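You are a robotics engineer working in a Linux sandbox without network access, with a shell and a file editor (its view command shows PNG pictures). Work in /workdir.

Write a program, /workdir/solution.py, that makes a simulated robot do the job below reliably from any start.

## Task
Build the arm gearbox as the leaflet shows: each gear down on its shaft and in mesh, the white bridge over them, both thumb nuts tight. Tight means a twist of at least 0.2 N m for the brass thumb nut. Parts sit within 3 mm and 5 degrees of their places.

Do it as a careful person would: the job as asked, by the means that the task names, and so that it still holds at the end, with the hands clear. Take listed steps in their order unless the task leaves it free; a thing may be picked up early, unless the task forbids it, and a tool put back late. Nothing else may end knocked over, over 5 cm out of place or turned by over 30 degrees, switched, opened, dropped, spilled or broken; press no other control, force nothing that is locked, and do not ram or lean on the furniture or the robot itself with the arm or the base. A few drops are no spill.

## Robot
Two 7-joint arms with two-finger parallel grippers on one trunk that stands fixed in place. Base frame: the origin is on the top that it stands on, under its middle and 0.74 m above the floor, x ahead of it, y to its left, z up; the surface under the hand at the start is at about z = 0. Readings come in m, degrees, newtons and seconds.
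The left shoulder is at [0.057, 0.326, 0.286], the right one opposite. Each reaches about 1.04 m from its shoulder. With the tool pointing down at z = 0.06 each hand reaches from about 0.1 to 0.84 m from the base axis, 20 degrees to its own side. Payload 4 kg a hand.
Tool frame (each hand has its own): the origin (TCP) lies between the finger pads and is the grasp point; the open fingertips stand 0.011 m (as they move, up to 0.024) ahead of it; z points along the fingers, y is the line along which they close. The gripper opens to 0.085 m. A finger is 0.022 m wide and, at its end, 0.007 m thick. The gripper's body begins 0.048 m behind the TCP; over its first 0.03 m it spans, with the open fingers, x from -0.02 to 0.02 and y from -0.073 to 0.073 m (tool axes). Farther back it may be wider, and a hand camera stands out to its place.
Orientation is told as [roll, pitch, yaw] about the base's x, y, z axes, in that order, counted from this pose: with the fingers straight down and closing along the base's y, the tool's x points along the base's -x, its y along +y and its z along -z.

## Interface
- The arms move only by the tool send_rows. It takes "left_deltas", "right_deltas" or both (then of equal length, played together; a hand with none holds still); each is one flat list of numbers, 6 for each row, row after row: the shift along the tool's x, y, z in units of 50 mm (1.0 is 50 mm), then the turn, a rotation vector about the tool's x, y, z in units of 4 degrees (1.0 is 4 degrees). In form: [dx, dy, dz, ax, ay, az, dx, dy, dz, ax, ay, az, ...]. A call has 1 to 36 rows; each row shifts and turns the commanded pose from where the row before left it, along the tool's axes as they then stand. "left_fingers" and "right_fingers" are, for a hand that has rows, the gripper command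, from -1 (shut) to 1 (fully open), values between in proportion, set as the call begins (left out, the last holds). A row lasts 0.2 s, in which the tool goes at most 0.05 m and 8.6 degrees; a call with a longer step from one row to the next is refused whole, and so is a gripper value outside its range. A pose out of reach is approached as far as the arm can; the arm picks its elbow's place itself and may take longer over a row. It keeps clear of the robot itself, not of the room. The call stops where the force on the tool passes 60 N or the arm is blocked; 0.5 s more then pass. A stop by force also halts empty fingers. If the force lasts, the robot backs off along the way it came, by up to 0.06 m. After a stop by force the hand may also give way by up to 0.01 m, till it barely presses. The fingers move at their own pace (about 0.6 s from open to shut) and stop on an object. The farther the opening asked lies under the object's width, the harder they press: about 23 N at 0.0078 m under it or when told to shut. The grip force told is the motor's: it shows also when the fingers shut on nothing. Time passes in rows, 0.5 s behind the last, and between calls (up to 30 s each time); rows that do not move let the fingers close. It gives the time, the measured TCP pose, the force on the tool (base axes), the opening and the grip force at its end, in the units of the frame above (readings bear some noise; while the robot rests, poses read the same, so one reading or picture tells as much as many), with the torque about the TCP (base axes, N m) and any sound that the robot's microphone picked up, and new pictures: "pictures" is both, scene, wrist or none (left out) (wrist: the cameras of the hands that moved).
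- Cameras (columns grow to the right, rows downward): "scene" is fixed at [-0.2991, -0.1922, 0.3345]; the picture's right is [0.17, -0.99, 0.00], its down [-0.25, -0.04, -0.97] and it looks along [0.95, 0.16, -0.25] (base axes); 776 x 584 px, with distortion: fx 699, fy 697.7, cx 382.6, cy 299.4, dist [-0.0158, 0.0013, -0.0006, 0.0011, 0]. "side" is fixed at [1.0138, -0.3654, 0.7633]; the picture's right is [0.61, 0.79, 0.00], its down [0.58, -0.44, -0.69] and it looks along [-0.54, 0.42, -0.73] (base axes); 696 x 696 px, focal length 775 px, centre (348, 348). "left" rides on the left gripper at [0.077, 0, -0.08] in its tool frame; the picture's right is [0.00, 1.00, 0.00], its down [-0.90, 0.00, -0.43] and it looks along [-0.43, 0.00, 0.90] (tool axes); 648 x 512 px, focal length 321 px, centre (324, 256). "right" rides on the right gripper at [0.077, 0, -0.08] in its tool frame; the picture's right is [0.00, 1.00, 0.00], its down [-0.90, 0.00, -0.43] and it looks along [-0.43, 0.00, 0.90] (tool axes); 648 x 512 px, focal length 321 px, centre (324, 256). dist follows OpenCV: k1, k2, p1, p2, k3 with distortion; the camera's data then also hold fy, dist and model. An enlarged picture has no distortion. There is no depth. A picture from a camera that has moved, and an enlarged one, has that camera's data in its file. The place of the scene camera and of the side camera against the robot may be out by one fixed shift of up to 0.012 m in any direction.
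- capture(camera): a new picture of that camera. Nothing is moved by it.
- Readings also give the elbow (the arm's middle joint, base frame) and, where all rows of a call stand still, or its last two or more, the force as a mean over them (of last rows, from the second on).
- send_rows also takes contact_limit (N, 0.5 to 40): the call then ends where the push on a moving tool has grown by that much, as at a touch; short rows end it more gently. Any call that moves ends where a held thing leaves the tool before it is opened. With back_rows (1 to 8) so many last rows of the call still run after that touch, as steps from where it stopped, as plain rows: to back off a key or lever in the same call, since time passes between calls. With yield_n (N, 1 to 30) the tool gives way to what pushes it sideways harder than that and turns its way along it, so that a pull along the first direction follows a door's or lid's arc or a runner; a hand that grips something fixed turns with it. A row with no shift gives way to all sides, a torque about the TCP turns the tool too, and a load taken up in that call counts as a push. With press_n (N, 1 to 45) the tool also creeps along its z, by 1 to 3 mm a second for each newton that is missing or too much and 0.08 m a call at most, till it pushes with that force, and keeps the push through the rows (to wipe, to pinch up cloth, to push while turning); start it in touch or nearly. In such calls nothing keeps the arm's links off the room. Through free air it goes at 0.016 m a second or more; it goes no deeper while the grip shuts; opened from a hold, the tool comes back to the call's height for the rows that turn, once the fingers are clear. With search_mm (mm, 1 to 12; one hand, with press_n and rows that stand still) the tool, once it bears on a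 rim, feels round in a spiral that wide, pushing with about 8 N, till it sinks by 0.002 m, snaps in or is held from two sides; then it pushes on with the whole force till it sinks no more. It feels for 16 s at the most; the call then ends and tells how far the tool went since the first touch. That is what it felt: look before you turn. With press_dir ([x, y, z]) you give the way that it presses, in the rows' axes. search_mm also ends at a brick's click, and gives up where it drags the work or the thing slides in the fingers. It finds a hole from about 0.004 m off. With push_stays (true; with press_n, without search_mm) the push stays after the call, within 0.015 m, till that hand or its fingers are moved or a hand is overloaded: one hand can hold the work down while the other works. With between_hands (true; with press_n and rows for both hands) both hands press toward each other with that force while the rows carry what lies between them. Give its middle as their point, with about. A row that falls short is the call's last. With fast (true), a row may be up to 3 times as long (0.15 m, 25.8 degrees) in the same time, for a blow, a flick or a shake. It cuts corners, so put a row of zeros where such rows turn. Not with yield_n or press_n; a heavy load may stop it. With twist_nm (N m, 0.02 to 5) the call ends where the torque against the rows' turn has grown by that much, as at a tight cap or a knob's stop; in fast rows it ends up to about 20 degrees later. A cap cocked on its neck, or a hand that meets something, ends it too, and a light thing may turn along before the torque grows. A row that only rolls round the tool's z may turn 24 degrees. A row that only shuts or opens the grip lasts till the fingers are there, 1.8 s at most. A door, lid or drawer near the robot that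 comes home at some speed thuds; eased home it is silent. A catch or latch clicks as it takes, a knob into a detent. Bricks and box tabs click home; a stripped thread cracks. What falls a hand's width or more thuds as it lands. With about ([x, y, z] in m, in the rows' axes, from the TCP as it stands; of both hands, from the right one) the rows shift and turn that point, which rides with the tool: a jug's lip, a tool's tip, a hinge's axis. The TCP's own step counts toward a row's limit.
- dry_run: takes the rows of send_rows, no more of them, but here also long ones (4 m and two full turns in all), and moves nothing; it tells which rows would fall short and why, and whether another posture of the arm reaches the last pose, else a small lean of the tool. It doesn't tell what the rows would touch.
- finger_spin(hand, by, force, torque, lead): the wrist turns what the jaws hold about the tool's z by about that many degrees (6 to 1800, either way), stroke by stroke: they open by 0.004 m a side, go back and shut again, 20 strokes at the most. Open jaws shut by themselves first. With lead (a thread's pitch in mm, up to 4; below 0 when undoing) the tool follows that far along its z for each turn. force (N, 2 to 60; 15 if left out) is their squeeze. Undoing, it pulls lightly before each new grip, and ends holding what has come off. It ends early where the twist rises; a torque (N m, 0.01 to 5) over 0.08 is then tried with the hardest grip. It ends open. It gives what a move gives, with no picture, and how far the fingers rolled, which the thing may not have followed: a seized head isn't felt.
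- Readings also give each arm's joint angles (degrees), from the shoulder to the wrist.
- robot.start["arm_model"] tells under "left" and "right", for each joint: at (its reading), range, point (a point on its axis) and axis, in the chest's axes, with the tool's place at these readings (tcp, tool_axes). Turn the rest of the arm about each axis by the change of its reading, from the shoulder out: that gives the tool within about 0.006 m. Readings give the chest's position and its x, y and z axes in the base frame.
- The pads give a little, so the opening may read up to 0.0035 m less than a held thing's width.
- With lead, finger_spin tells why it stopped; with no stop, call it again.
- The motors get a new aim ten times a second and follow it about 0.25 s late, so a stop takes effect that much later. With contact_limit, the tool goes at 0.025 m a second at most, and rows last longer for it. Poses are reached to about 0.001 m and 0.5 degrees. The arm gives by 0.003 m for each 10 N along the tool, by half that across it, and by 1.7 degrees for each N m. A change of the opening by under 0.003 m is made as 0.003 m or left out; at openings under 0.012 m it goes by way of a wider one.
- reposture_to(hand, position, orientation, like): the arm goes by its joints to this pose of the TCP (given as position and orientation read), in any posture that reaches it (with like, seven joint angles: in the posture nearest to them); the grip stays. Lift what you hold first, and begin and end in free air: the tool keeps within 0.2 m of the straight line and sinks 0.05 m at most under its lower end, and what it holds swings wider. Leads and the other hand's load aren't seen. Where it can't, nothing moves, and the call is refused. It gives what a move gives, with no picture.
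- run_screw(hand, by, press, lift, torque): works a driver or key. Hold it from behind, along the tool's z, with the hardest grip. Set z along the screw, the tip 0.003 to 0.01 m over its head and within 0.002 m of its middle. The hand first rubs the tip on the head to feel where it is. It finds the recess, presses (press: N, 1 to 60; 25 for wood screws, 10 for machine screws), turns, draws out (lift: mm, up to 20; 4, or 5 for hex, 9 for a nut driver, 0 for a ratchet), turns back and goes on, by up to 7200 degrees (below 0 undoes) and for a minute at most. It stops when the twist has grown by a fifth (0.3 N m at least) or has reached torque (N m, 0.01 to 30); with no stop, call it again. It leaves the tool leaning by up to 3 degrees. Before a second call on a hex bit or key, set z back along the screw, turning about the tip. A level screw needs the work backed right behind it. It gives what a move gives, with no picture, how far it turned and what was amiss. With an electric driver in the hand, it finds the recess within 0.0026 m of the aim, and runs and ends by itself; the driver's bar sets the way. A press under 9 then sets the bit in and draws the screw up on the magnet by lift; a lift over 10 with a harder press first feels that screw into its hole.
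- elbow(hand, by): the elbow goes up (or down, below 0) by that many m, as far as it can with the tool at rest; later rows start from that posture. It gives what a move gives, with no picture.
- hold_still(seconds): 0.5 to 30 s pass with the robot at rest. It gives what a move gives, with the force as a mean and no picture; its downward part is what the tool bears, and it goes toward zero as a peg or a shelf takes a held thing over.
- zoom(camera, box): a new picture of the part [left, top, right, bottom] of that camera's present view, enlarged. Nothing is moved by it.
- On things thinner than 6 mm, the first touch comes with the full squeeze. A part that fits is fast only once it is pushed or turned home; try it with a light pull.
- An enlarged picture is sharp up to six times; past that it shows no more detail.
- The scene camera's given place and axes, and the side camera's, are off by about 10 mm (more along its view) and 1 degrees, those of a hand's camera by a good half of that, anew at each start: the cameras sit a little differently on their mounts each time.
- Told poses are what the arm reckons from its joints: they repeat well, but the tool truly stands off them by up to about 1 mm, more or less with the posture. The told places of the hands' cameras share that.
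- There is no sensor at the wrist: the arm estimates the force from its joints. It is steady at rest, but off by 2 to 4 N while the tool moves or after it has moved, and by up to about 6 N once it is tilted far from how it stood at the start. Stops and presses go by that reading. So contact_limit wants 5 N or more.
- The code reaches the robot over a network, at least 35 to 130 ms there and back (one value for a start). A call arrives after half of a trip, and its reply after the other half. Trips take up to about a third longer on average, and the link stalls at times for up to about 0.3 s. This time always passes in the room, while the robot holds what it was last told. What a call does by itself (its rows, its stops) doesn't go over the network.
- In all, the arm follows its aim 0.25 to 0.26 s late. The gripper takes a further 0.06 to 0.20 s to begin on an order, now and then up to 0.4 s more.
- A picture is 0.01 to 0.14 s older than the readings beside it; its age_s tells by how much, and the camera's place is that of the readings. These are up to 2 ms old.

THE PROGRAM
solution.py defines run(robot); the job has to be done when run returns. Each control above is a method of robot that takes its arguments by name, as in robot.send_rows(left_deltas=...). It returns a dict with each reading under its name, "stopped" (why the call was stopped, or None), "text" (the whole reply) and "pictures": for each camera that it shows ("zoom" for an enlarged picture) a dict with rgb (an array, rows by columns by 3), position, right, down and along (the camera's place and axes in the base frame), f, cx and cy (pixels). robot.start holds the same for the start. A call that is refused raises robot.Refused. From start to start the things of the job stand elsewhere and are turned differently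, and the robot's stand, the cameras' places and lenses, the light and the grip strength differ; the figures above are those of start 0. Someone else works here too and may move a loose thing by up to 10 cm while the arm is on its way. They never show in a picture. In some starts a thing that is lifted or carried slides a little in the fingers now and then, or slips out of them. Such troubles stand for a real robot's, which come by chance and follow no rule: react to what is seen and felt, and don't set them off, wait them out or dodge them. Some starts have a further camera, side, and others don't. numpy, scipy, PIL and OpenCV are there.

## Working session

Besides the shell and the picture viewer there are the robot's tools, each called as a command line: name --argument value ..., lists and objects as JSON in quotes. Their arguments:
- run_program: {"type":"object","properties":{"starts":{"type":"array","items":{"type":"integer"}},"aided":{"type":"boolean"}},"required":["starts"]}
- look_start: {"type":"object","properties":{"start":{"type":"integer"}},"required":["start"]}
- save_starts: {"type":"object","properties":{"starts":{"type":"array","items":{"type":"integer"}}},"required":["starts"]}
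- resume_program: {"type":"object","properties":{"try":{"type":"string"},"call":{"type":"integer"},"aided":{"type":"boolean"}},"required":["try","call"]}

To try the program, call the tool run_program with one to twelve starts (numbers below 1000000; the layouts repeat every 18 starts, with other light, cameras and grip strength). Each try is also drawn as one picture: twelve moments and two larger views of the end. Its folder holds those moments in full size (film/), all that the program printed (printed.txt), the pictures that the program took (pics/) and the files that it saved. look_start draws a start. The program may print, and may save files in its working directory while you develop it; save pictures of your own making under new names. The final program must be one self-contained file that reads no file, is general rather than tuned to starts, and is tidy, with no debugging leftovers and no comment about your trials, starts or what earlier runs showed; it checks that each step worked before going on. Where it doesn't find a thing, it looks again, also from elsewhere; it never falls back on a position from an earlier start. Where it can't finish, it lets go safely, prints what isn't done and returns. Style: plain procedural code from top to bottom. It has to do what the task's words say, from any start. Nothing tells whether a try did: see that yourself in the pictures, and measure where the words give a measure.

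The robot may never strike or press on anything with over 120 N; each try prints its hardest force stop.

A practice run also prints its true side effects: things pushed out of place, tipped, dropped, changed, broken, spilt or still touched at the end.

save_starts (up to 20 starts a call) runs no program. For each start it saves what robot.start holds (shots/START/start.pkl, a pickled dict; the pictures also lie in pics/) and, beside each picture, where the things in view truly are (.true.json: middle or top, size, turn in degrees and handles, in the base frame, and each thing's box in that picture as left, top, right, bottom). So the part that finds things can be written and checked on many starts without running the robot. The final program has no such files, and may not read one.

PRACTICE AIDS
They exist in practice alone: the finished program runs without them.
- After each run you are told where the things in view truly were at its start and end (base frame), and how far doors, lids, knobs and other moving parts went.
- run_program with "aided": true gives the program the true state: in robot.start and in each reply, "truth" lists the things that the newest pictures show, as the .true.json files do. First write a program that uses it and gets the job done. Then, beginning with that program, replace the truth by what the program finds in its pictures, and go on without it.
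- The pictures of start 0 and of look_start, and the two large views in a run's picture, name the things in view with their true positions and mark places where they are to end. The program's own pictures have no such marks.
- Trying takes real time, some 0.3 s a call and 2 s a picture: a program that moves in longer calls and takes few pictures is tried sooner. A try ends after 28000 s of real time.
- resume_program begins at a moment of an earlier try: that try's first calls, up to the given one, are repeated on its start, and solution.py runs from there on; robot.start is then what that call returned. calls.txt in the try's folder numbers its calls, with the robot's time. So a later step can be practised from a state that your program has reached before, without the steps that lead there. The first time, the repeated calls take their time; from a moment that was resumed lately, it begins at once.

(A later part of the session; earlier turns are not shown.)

View /workdir/pics/m_side0.png

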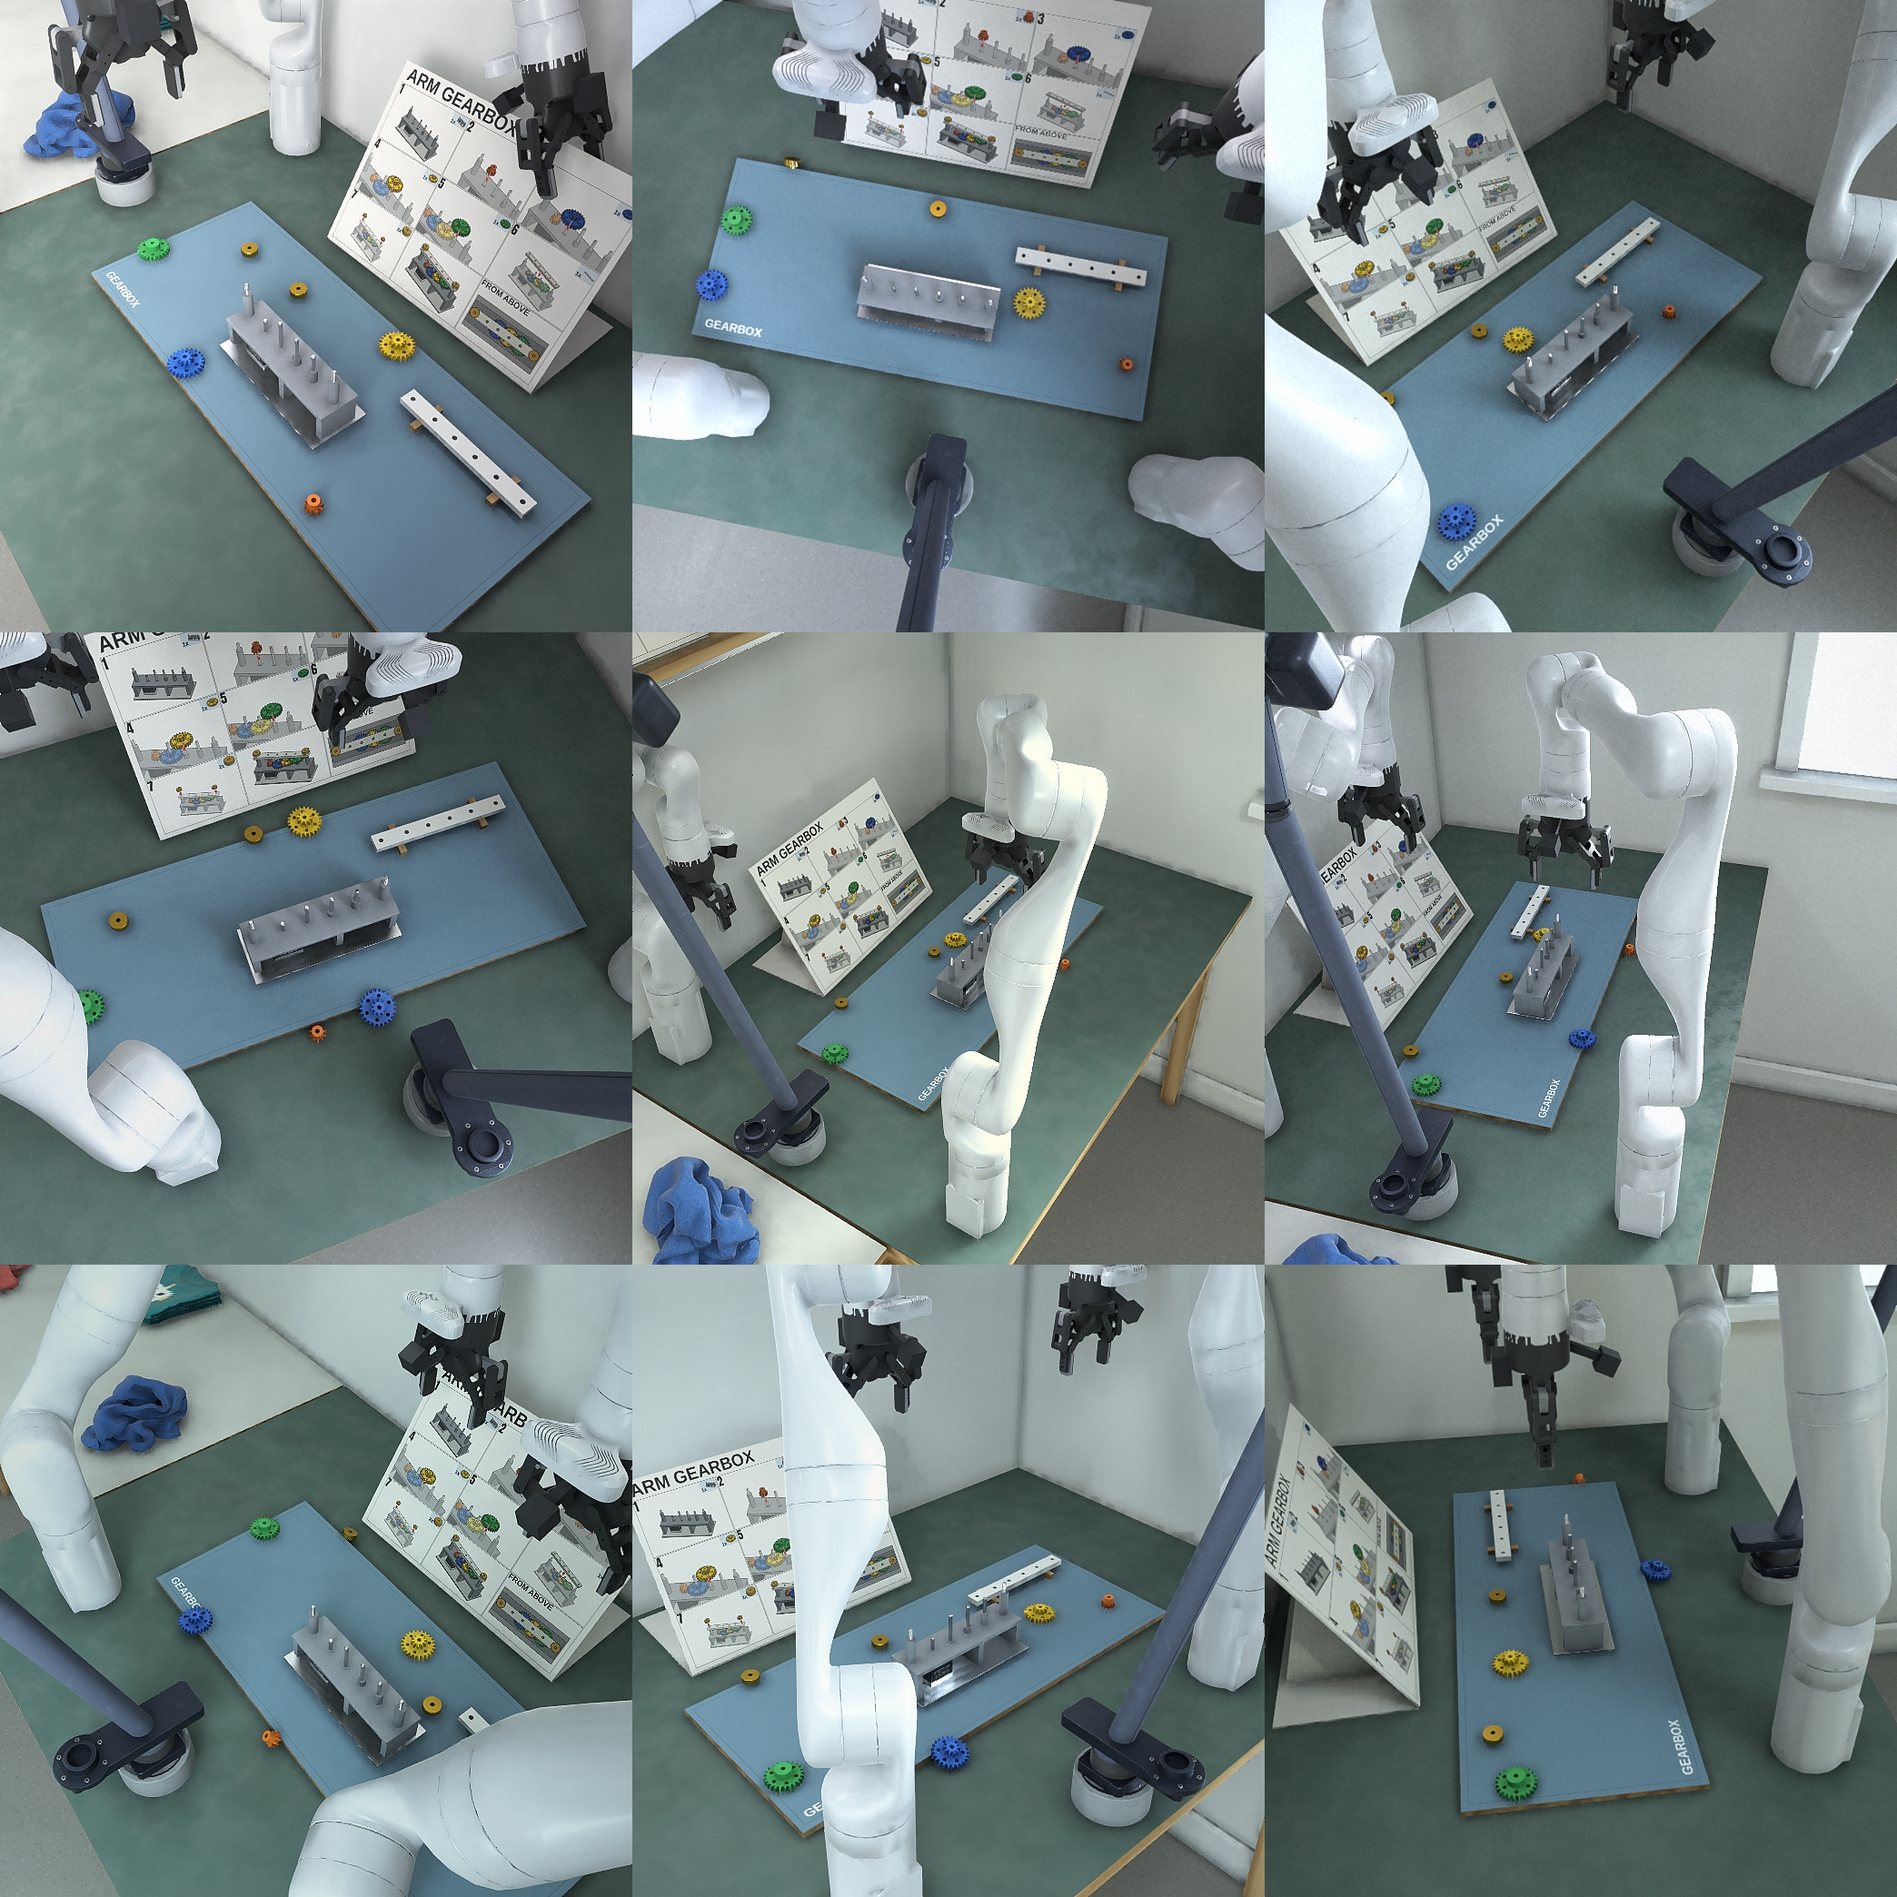

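View /workdir/pics/m_side1.png

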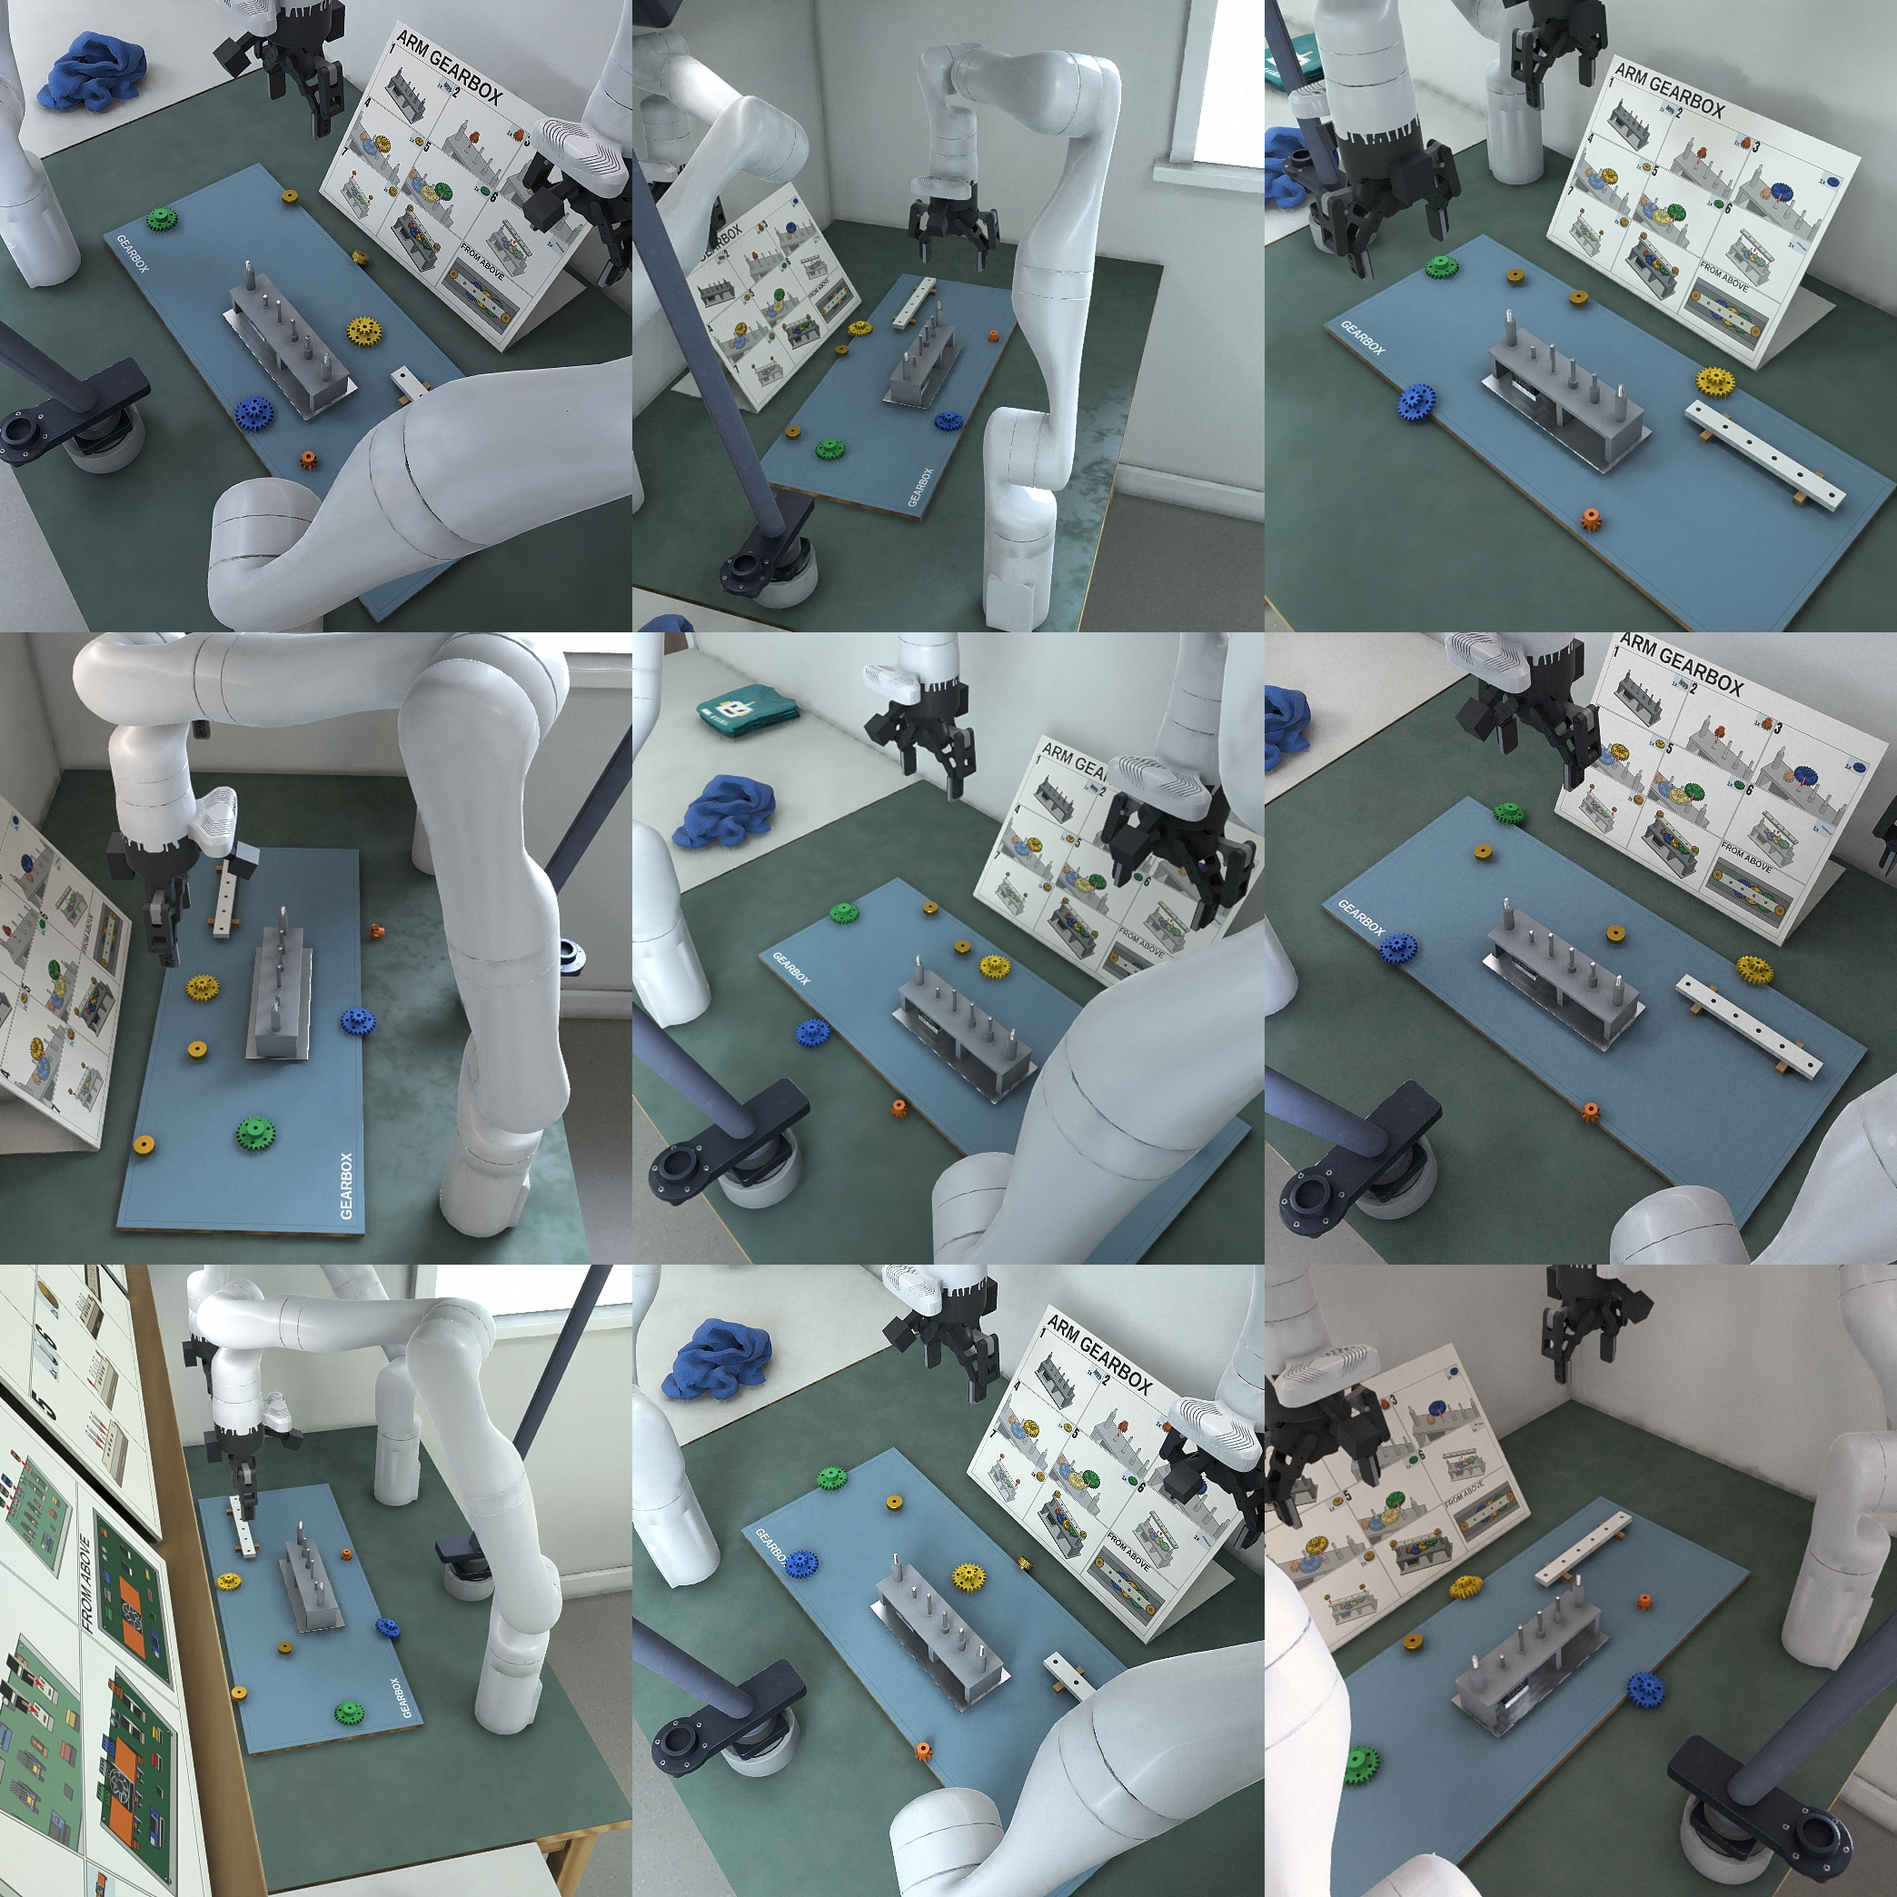

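```bash
cd /workdir && python3 -c "
import pickle,json,glob
for s in range(18):
    seen={}
    for f in glob.glob(f'shots/{s}/pics/*.true.json'):
        for t in json.load(open(f))['things']:
            seen[(t['name'],tuple(t['centre']))]=t
    for k,t in sorted(seen.items()):
        if t['tilt']: print(s,t['name'],t['centre'],t['tilt'],t['yaw'], [k for k in t if k not in ('name','centre','size','yaw','tilt','foot_top_z','box')])
"
cat > solution.py <<'E'
def run(robot):
    print(robot.start.get('truth'))
    print([a for a in dir(robot) if not a.startswith('_')])
    for box in ([310,50,490,230],[440,90,660,310],[300,170,480,350],[420,230,600,410],[230,330,440,540]):
        r=robot.zoom(camera='side',box=box)
    print({k:v for k,v in r.items() if k!='pictures'})
    print({k:(v if k!='rgb' else v.shape) for k,v in r['pictures']['zoom'].items()})
    r=robot.zoom(camera='right',box=[200,100,400,300])
    print({k:(v if k!='rgb' else v.shape) for k,v in r['pictures']['zoom'].items()})
    r=robot.zoom(camera='right',box=[200,100,300,150])
    print({k:(v if k!='rgb' else v.shape) for k,v in r['pictures']['zoom'].items()})
    r=robot.zoom(camera='right',box=[0,0,648,512])
    print({k:(v if k!='rgb' else v.shape) for k,v in r['pictures']['zoom'].items()})
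    r=robot.capture(camera='right')
    print({k:v for k,v in r.items() if k!='pictures'})
    print({k:(v if k!='rgb' else v.shape) for k,v in r['pictures']['right'].items()})
    r=robot.send_rows(right_deltas=[0,0,-0.2,0,0,0],right_fingers=0)
    print({k:v for k,v in r.items() if k!='pictures'})
    r=robot.dry_run(right_deltas=[0,-20,0,0,0,0])
    print({k:v for k,v in r.items() if k!='pictures'})
    r=robot.dry_run(right_deltas=[0,1,0,0,0,0])
    print({k:v for k,v in r.items() if k!='pictures'})
E
```

```text
1 brass thumb nut [0.457, 0.337, 0.012] 53 -58.0 []
3 blue double gear [0.139, 0.034, 0.016] 17 -25.0 []
6 brass thumb nut [0.46, 0.167, 0.01] 25 -48.0 []
6 motor pinion [0.138, -0.069, 0.014] 41 -14.0 []
7 blue double gear [0.185, 0.107, 0.015] 15 -129.0 []
8 blue double gear [0.178, -0.055, 0.014] 13 -176.0 []
8 motor pinion [0.265, -0.351, 0.013] 36 -146.0 []
9 brass thumb nut [0.46, 0.05, 0.011] 39 27.0 []
11 blue double gear [0.389, -0.154, 0.018] 23 -151.0 []
12 motor pinion [0.173, -0.133, 0.01] 109 -63.0 []
14 output gear [0.513, 0.298, 0.016] 16 -4.0 []
14 yellow double gear [0.509, -0.164, 0.016] 18 -174.0 []
15 blue double gear [0.196, 0.1, 0.018] 23 -60.0 []
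16 brass thumb nut [0.458, -0.004, 0.012] 50 23.0 []
17 blue double gear [0.184, -0.101, 0.015] 15 -73.0 []
17 yellow double gear [0.507, -0.078, 0.017] 20 -98.0 []
```

run_program --starts '[11]' --aided true

```text
start 11: the program ran to its end; ended at 3 s after 12 calls; force stops 0; side effects: none; picture: runs/002_start11/film.png
truly, at the start (base frame, m): motor pinion middle [0.67, -0.13, 0.019], turned 157.0 degrees; blue double gear middle [0.389, -0.154, 0.018], turned -151.0 degrees; yellow double gear middle [0.644, 0.133, 0.019], turned 30.0 degrees; output gear middle [0.196, 0.044, 0.019], turned -9.0 degrees; shaft bridge middle [0.755, 0.07, 0.025], turned 0.0 degrees; brass thumb nut middle [0.403, 0.13, 0.017], turned -117.0 degrees; brass thumb nut middle [0.299, 0.102, 0.017], turned 168.0 degrees; gearbox leaflet middle [0.46, 0.303, 0.133], turned -3.0 degrees; gearbox frame middle [0.53, -0.03, 0.065], turned 0.0 degrees; gearbox board middle [0.53, 0.0, 0.01], turned 0.0 degrees
truly, at the end (base frame, m): motor pinion middle [0.67, -0.13, 0.019], turned 157.0 degrees; blue double gear middle [0.389, -0.154, 0.018], turned -151.0 degrees; yellow double gear middle [0.644, 0.133, 0.019], turned 30.0 degrees; output gear middle [0.196, 0.044, 0.019], turned -9.0 degrees; shaft bridge middle [0.755, 0.07, 0.025], turned 0.0 degrees; brass thumb nut middle [0.403, 0.13, 0.017], turned -117.0 degrees; brass thumb nut middle [0.299, 0.102, 0.017], turned 168.0 degrees; gearbox leaflet middle [0.46, 0.303, 0.133], turned -3.0 degrees; gearbox frame middle [0.53, -0.03, 0.065], turned 0.0 degrees; gearbox board middle [0.53, 0.0, 0.01], turned 0.0 degrees
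, 'centre': [0.196, 0.044, 0.019], 'size': [0.051, 0.051, 0.018], 'yaw': -9.0, 'tilt': 0, 'foot_top_z': [0.01, 0.028]}, {'name': 'shaft bridge', 'centre': [0.755, 0.07, 0.025], 'size': [0.206, 0.024, 0.009], 'yaw': 0.0, 'tilt': 0, 'foot_top_z': [0.02, 0.029]}, {'name': 'brass thumb nut', 'centre': [0.403, 0.13, 0.017], 'size': [0.027, 0.027, 0.014], 'yaw': -117.0, 'tilt': 0, 'foot_top_z': [0.01, 0.024]}, {'name': 'brass thumb nut', 'centre': [0.299, 0.102, 0.017], 'size': [0.027, 0.027, 0.014], 'yaw': 168.0, 'tilt': 0, 'foot_top_z': [0.01, 0.024]}, {'name': 'gearbox leaflet', 'centre': [0.46, 0.303, 0.133], 'size': [0.42, 0.193, 0.265], 'yaw': -3.0, 'tilt': 0, 'foot_top_z': [0.0, 0.265]}, {'name': 'gearbox frame', 'centre': [0.53, -0.03, 0.065], 'size': [0.216, 0.088, 0.11], 'yaw': 0.0, 'tilt': 0, 'foot_top_z': [0.01, 0.12]}, {'name': 'gearbox board', 'centre': [0.53, 0.0, 0.01], 'size': [0.72, 0.3, 0.02], 'yaw': 0.0, 'tilt': 0, 'foot_top_z': [0.0, 0.02]}]}
{'stopped': None, 'text': 'every row is in reach', 'every row is in reach': '', 'truth': [{'name': 'motor pinion', 'centre': [0.67, -0.13, 0.019], 'size': [0.023, 0.023, 0.018], 'yaw': 157.0, 'tilt': 0, 'foot_top_z': [0.01, 0.028]}, {'name': 'blue double gear', 'centre': [0.389, -0.154, 0.018], 'size': [0.051, 0.051, 0.018], 'yaw': -151.0, 'tilt': 23, 'foot_top_z': [-0.004, 0.04]}, {'name': 'yellow double gear', 'centre': [0.644, 0.133, 0.019], 'size': [0.051, 0.051, 0.018], 'yaw': 30.0, 'tilt': 0, 'foot_top_z': [0.01, 0.028]}, {'name': 'output gear', 'centre': [0.196, 0.044, 0.019], 'size': [0.051, 0.051, 0.018], 'yaw': -9.0, 'tilt': 0, 'foot_top_z': [0.01, 0.028]}, {'name': 'shaft bridge', 'centre': [0.755, 0.07, 0.025], 'size': [0.206, 0.024, 0.009], 'yaw': 0.0, 'tilt': 0, 'foot_top_z': [0.02, 0.029]}, {'name': 'brass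 thumb nut', 'centre': [0.403, 0.13, 0.017], 'size': [0.027, 0.027, 0.014], 'yaw': -117.0, 'tilt': 0, 'foot_top_z': [0.01, 0.024]}, {'name': 'brass thumb nut', 'centre': [0.299, 0.102, 0.017], 'size': [0.027, 0.027, 0.014], 'yaw': 168.0, 'tilt': 0, 'foot_top_z': [0.01, 0.024]}, {'name': 'gearbox leaflet', 'centre': [0.46, 0.303, 0.133], 'size': [0.42, 0.193, 0.265], 'yaw': -3.0, 'tilt': 0, 'foot_top_z': [0.0, 0.265]}, {'name': 'gearbox frame', 'centre': [0.53, -0.03, 0.065], 'size': [0.216, 0.088, 0.11], 'yaw': 0.0, 'tilt': 0, 'foot_top_z': [0.01, 0.12]}, {'name': 'gearbox board', 'centre': [0.53, 0.0, 0.01], 'size': [0.72, 0.3, 0.02], 'yaw': 0.0, 'tilt': 0, 'foot_top_z': [0.0, 0.02]}]}
```

```bash
cd /workdir/runs/002_start11 && ls . pics film && cat calls.txt && python3 - <<'E'
import re
t=open('printed.txt').read().split('\n')
for l in t[1:]:
    print(re.sub(r"'truth': .*","",l)[:1800])
E
```

```text
.:
calls.txt
film
film.png
pics
printed.txt
solution.py

film:
00_0s.png
01_0s.png
02_0s.png
03_0s.png
04_0s.png
05_0s.png
06_3s.png
07_3s.png
08_3s.png
09_3s.png
10_3s.png
11_3s.png

pics:
000_left.json
000_left.png
000_right.json
000_right.png
000_scene.json
000_scene.png
000_side.json
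000_side.png
001_zoom.json
001_zoom.png
002_zoom.json
002_zoom.png
003_zoom.json
003_zoom.png
004_zoom.json
004_zoom.png
005_zoom.json
005_zoom.png
006_zoom.json
006_zoom.png
007_zoom.json
007_zoom.png
008_zoom.json
008_zoom.png
009_right.json
009_right.png
1 0.1 s zoom
2 0.3 s zoom
3 0.5 s zoom
4 0.6 s zoom
5 0.8 s zoom
6 1.0 s zoom
7 1.1 s zoom
8 1.3 s zoom
9 1.5 s capture
10 2.9 s send_rows
11 3.0 s dry_run
12 3.2 s dry_run
['Refused', 'start']
{'stopped': None, 'text': '3.31 times; it has an f, cx and cy of its own', '3.31 times; it has an f, cx and cy of its own': '', 
{'position': array([ 1.0064, -0.4887,  0.7578]), 'right': array([0.7228, 0.691 , 0.    ]), 'down': array([ 0.4585, -0.4796, -0.7482]), 'along': array([-0.517 ,  0.5408, -0.6635]), 'f': 2879.2, 'cx': 391.1, 'cy': 59.7, 'age_s': 0.124, 'rgb': (696, 696, 3)}
{'position': array([ 0.3541, -0.1578,  0.3598]), 'right': array([-2.9e-03,  1.0e+00,  1.0e-04]), 'down': array([0.9033, 0.0025, 0.4289]), 'along': array([ 0.4289,  0.0014, -0.9033]), 'f': 822.1, 'cx': 385.4, 'cy': 399.4, 'age_s': 0.095, 'rgb': (512, 648, 3)}
{'position': array([ 0.3541, -0.1578,  0.3598]), 'right': array([-2.9e-03,  1.0e+00,  2.0e-04]), 'down': array([0.9034, 0.0026, 0.4289]), 'along': array([ 0.4289,  0.0014, -0.9034]), 'f': 2081.1, 'cx': 803.5, 'cy': 1104.9, 'age_s': 0.099, 'rgb': (512, 648, 3)}
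{'position': array([ 0.3541, -0.1578,  0.3598]), 'right': array([-2.9e-03,  1.0e+00,  2.0e-04]), 'down': array([0.9034, 0.0026, 0.4289]), 'along': array([ 0.4289,  0.0015, -0.9034]), 'f': 321.2, 'cx': 324.0, 'cy': 256.0, 'age_s': 0.116, 'rgb': (512, 648, 3)}
{'stopped': None, 'text': 'taken', 'taken': '', 
{'position': array([ 0.3541, -0.1578,  0.3597]), 'right': array([-2.9e-03,  1.0e+00,  1.0e-04]), 'down': array([0.9034, 0.0025, 0.4288]), 'along': array([ 0.4288,  0.0014, -0.9034]), 'f': 321.2, 'cx': 324.0, 'cy': 256.0, 'age_s': 0.12, 'rgb': (512, 648, 3)}
{'stopped': None, 'text': "clock: 2.9\nleft_position: [0.3329, 0.1757, 0.3037]\nleft_orientation: [0.0, 0.0, 0.0]\nleft_force: [0.1, 0.0, 0.0]\nleft_wrist_torque: [0.0, 0.0, 0.0]\nleft_finger_gap: 0.0853\nleft_grip_force: 0.1\nleft_joint angles: [-89.2, -41.6, -67.4, 104.1, -37.9, 93.7, -154.7]\nleft_elbow: [0.0469, 0.0461, 0.5969]\nright_position: [0.4318, -0.1566, 0.2904]\nright_orientation: [0.1, 0.0, 0.1]\nright_force: [-1.7, 3.2, 0.0]\nright_wrist_torque: [-0.31, -0.27, -0.08]\nright_finger_gap: 0.0429\nright_grip_force: 0.0\nright_joint angles: [-7.0, 20.5, -44.3, 90.8, 14.7, 74.7, 140.7]\nright_elbow: [0.2009, -0.355, 0.6809]\nright joints allow a turn about the tool's z of: [340.0, -80.0]\nchest position: [0.0, -0.0, 0.2858]\nchest axes: [[1.0, 0.0, 0.0], [0.0, 1.0, 0.0], [0.0, 0.0, 1.0]]", 'clock': 2.9, 'left_position': [0.3329, 0.1757, 0.3037], 'left_orientation': [0.0, 0.0, 0.0], 'left_force': [0.1, 0.0, 0.0], 'left_wrist_torque': [0.0, 0.0, 0.0], 'left_finger_gap': 0.0853, 'left_grip_force': 0.1, 'left_joint angles': [-89.2, -41.6, -67.4, 104.1, -37.9, 93.7, -154.7], 'left_elbow': [0.0469, 0.0461, 0.5969], 'right_position': [0.4318, -0.1566, 0.2904], 'right_orientation': [0.1, 0.0, 0.1], 'right_force': [-1.7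, 3.2, 0.0], 'right_wrist_torque': [-0.31, -0.27, -0.08], 'right_finger_gap': 0.0429, 'right_grip_force': 0.0, 'right_joint angles': [-7.0, 20.5, -44.3, 90.8, 14.7, 74.7, 140.7], 'right_elbow': [0.2009, -0.355, 0.6809], "right joints allow a turn about the tool's z of": [340.0, -80.0], 'chest position': [0.0, -0.0, 0.2858], 'chest axes': [[1.0, 0.0, 0.0], [0.0, 1.0, 0.0], [0.0, 0.0, 1.0]], 
{'stopped': None, 'text': 'right hand would fall short: row 1 (row 1: joint 6, 7 at its end (1 is at the shoulder); short by 0.472 m and 1.0 degrees; no clear posture reaches the last pose from here)', 'right hand would fall short': 'row 1 (row 1: joint 6, 7 at its end (1 is at the shoulder); short by 0.472 m and 1.0 degrees; no clear posture reaches the last pose from here)', 
{'stopped': None, 'text': 'every row is in reach', 'every row is in reach': '', 
```

```bash
cd /workdir && mkdir -p dev && cat > dev/mont.py <<'E'
import sys
from PIL import Image
def mont(files,out,cols=2,scale=1.0):
    ims=[Image.open(f).convert('RGB') if isinstance(f,str) else Image.fromarray(f) for f in files]
    w=max(i.size[0] for i in ims);h=max(i.size[1] for i in ims)
    rows=(len(ims)+cols-1)//cols
    M=Image.new('RGB',(w*cols,h*rows))
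    for i,im in enumerate(ims): M.paste(im,((i%cols)*w,(i//cols)*h))
    if scale!=1: M=M.resize((int(M.size[0]*scale),int(M.size[1]*scale)),Image.LANCZOS)
    M.save(out)
if __name__=='__main__':
    mont(sys.argv[3:],'/workdir/pics/m.png',int(sys.argv[1]),float(sys.argv[2]))
E
python3 dev/mont.py 2 1 runs/002_start11/pics/00[2-5]_zoom.png
```

```text
(no output)
```

View /workdir/pics/m.png

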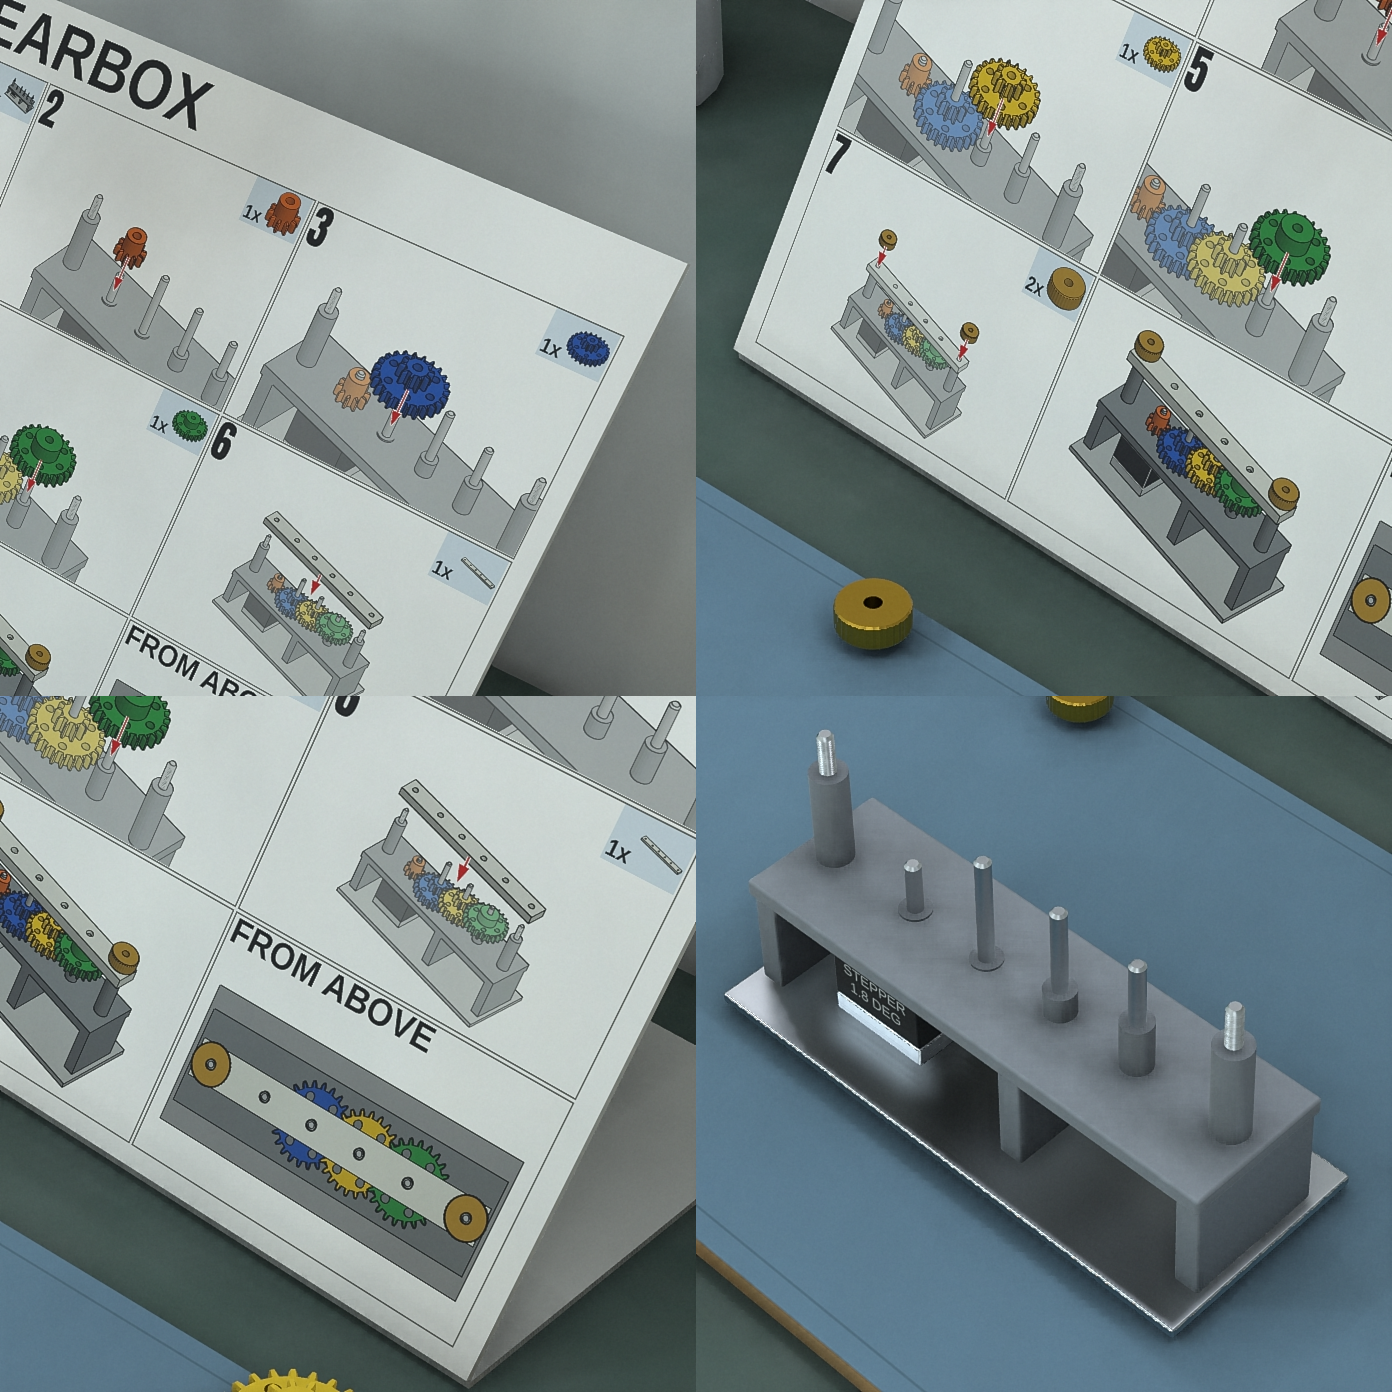

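View /workdir/runs/002_start11/film.png

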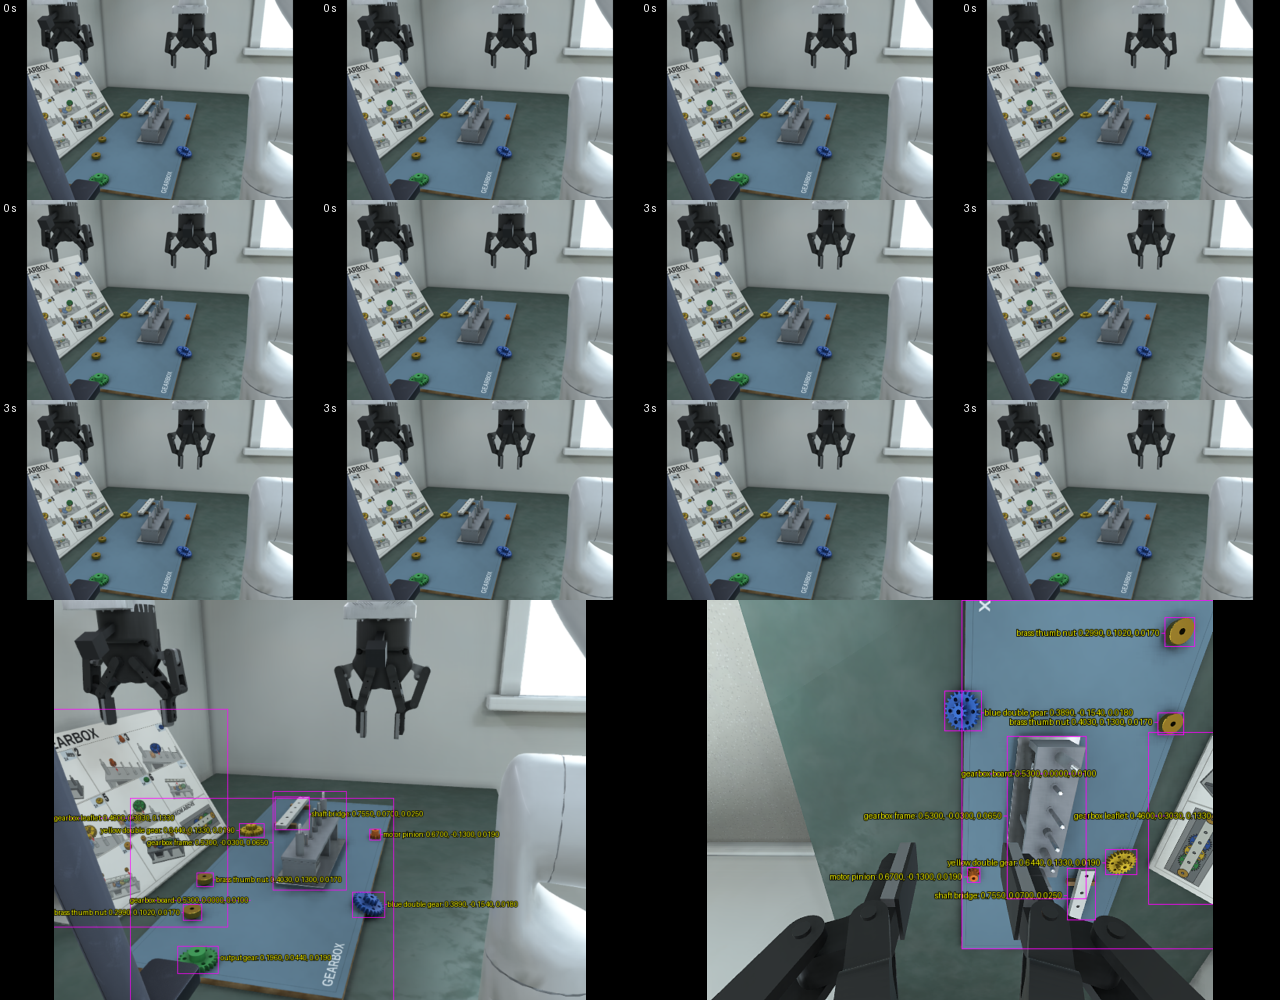

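```bash
cd /workdir && python3 - <<'E'
import pickle,numpy as np
for s in range(18):
    d=pickle.load(open(f'shots/{s}/start.pkl','rb'))
    p=d['pictures']
    print(s,d['left_joint angles'],p['scene']['position'],p['scene']['along'],p['right']['f'],p['left']['f'],p['right']['cx'],p['right']['rgb'].shape,'dist' in p['right'],p['side']['position'])
E
```

```text
0 [-142.5, -34.4, -115.6, 97.6, -55.1, 47.5, -132.9] [-0.2991 -0.1922  0.3345] [ 0.9534  0.1639 -0.2534] 321.2 321.2 324.0 (512, 648, 3) False [ 1.0138 -0.3654  0.7633]
1 [-4.5, 15.8, -37.6, 85.2, 9.8, 82.3, 147.0] [0.3704 0.9136 0.4143] [-0.1071 -0.933  -0.3436] 321.2 321.2 324.0 (512, 648, 3) False [0.0851 0.0065 1.0397]
2 [19.9, 22.7, -20.0, 71.7, 7.6, 86.8, 141.1] [0.1847 0.7478 0.3509] [ 0.2302 -0.9382 -0.2583] 321.2 321.2 324.0 (512, 648, 3) False [-0.077   0.3245  0.8437]
3 [-32.6, 14.6, -46.8, 82.4, 10.7, 87.5, 166.3] [0.4825 0.8392 0.4764] [-0.2481 -0.8698 -0.4264] 321.2 321.2 324.0 (512, 648, 3) False [-0.1124  0.219   0.9814]
4 [0.0, -28.6, 0.0, 137.5, 0.0, 68.8, 0.0] [-0.63   -0.3109  0.7136] [ 0.8291  0.3269 -0.4536] 321.2 321.2 324.0 (512, 648, 3) False [-0.6291 -0.7375  1.217 ]
5 [-105.8, -28.6, -87.6, 87.1, -28.6, 93.5, -163.5] [-0.2342 -0.3396  0.5137] [ 0.8187  0.3832 -0.4276] 321.2 321.2 324.0 (512, 648, 3) False [-0.7657 -0.4463  1.0883]
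6 [17.9, 36.0, -23.4, 58.7, 13.5, 87.7, 142.2] [0.5732 1.0291 0.541 ] [-0.2437 -0.9052 -0.348 ] 321.2 321.2 324.0 (512, 648, 3) False [-0.0755 -0.4629  0.8845]
7 [34.1, 29.4, -10.1, 54.1, 5.0, 96.8, 137.7] [0.1021 0.7851 0.3281] [ 0.3625 -0.9014 -0.2367] 321.2 321.2 324.0 (512, 648, 3) False [-0.4483  0.6849  0.8251]
8 [21.8, 11.8, -20.0, 89.2, 4.0, 79.8, 137.8] [0.0283 0.8359 0.3576] [ 0.4062 -0.8815 -0.2406] 321.2 321.2 324.0 (512, 648, 3) False [0.4398 1.0463 0.8489]
9 [31.9, 13.0, -9.4, 89.3, 2.2, 77.8, 138.5] [0.153  0.7704 0.4822] [ 0.1238 -0.8904 -0.438 ] 321.2 321.2 324.0 (512, 648, 3) False [-0.0062 -0.489   0.8475]
10 [-121.6, -44.5, -63.7, 102.2, -39.6, 98.8, -120.8] [-0.256  -0.1828  0.3537] [ 0.9459  0.1586 -0.2829] 321.2 321.2 324.0 (512, 648, 3) False [-0.7469 -0.491   0.985 ]
11 [-89.2, -41.6, -67.4, 104.0, -37.9, 93.8, -154.7] [-0.2965 -0.2291  0.4006] [ 0.9238  0.2168 -0.3156] 321.2 321.2 324.0 (512, 648, 3) False [ 1.0064 -0.4887  0.7578]
12 [-2.6, 13.8, -31.5, 89.6, 7.3, 78.6, 150.5] [0.0654 0.7794 0.3763] [ 0.3853 -0.8828 -0.2685] 321.2 321.2 324.0 (512, 648, 3) False [0.2611 0.8549 1.0033]
13 [-15.3, 24.5, -60.3, 86.7, 21.4, 81.2, 134.0] [0.2085 0.803  0.4562] [ 0.195  -0.8996 -0.3908] 321.2 321.2 324.0 (512, 648, 3) False [-0.128  -0.4758  0.8071]
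14 [22.1, 12.6, -20.7, 88.6, 4.5, 79.6, 136.8] [0.2341 0.8338 0.3984] [ 0.1213 -0.9466 -0.2988] 321.2 321.2 324.0 (512, 648, 3) False [-0.1033 -0.3583  0.8769]
15 [19.4, 22.6, -20.1, 73.3, 7.6, 85.2, 141.2] [0.1    0.734  0.5333] [ 0.2117 -0.8454 -0.4905] 321.2 321.2 324.0 (512, 648, 3) False [0.5872 1.2032 1.1679]
16 [-4.7, 22.5, -44.4, 89.7, 16.1, 74.4, 138.1] [-0.2249  1.1143  0.407 ] [ 0.355  -0.9066 -0.228 ] 321.2 321.2 324.0 (512, 648, 3) False [-0.0392 -0.4511  0.8904]
17 [7.5, 22.0, -32.7, 81.0, 12.0, 80.3, 139.8] [0.2523 0.7276 0.3565] [ 0.0878 -0.9592 -0.2688] 321.2 321.2 324.0 (512, 648, 3) False [-0.1153  0.3828  0.7317]
```

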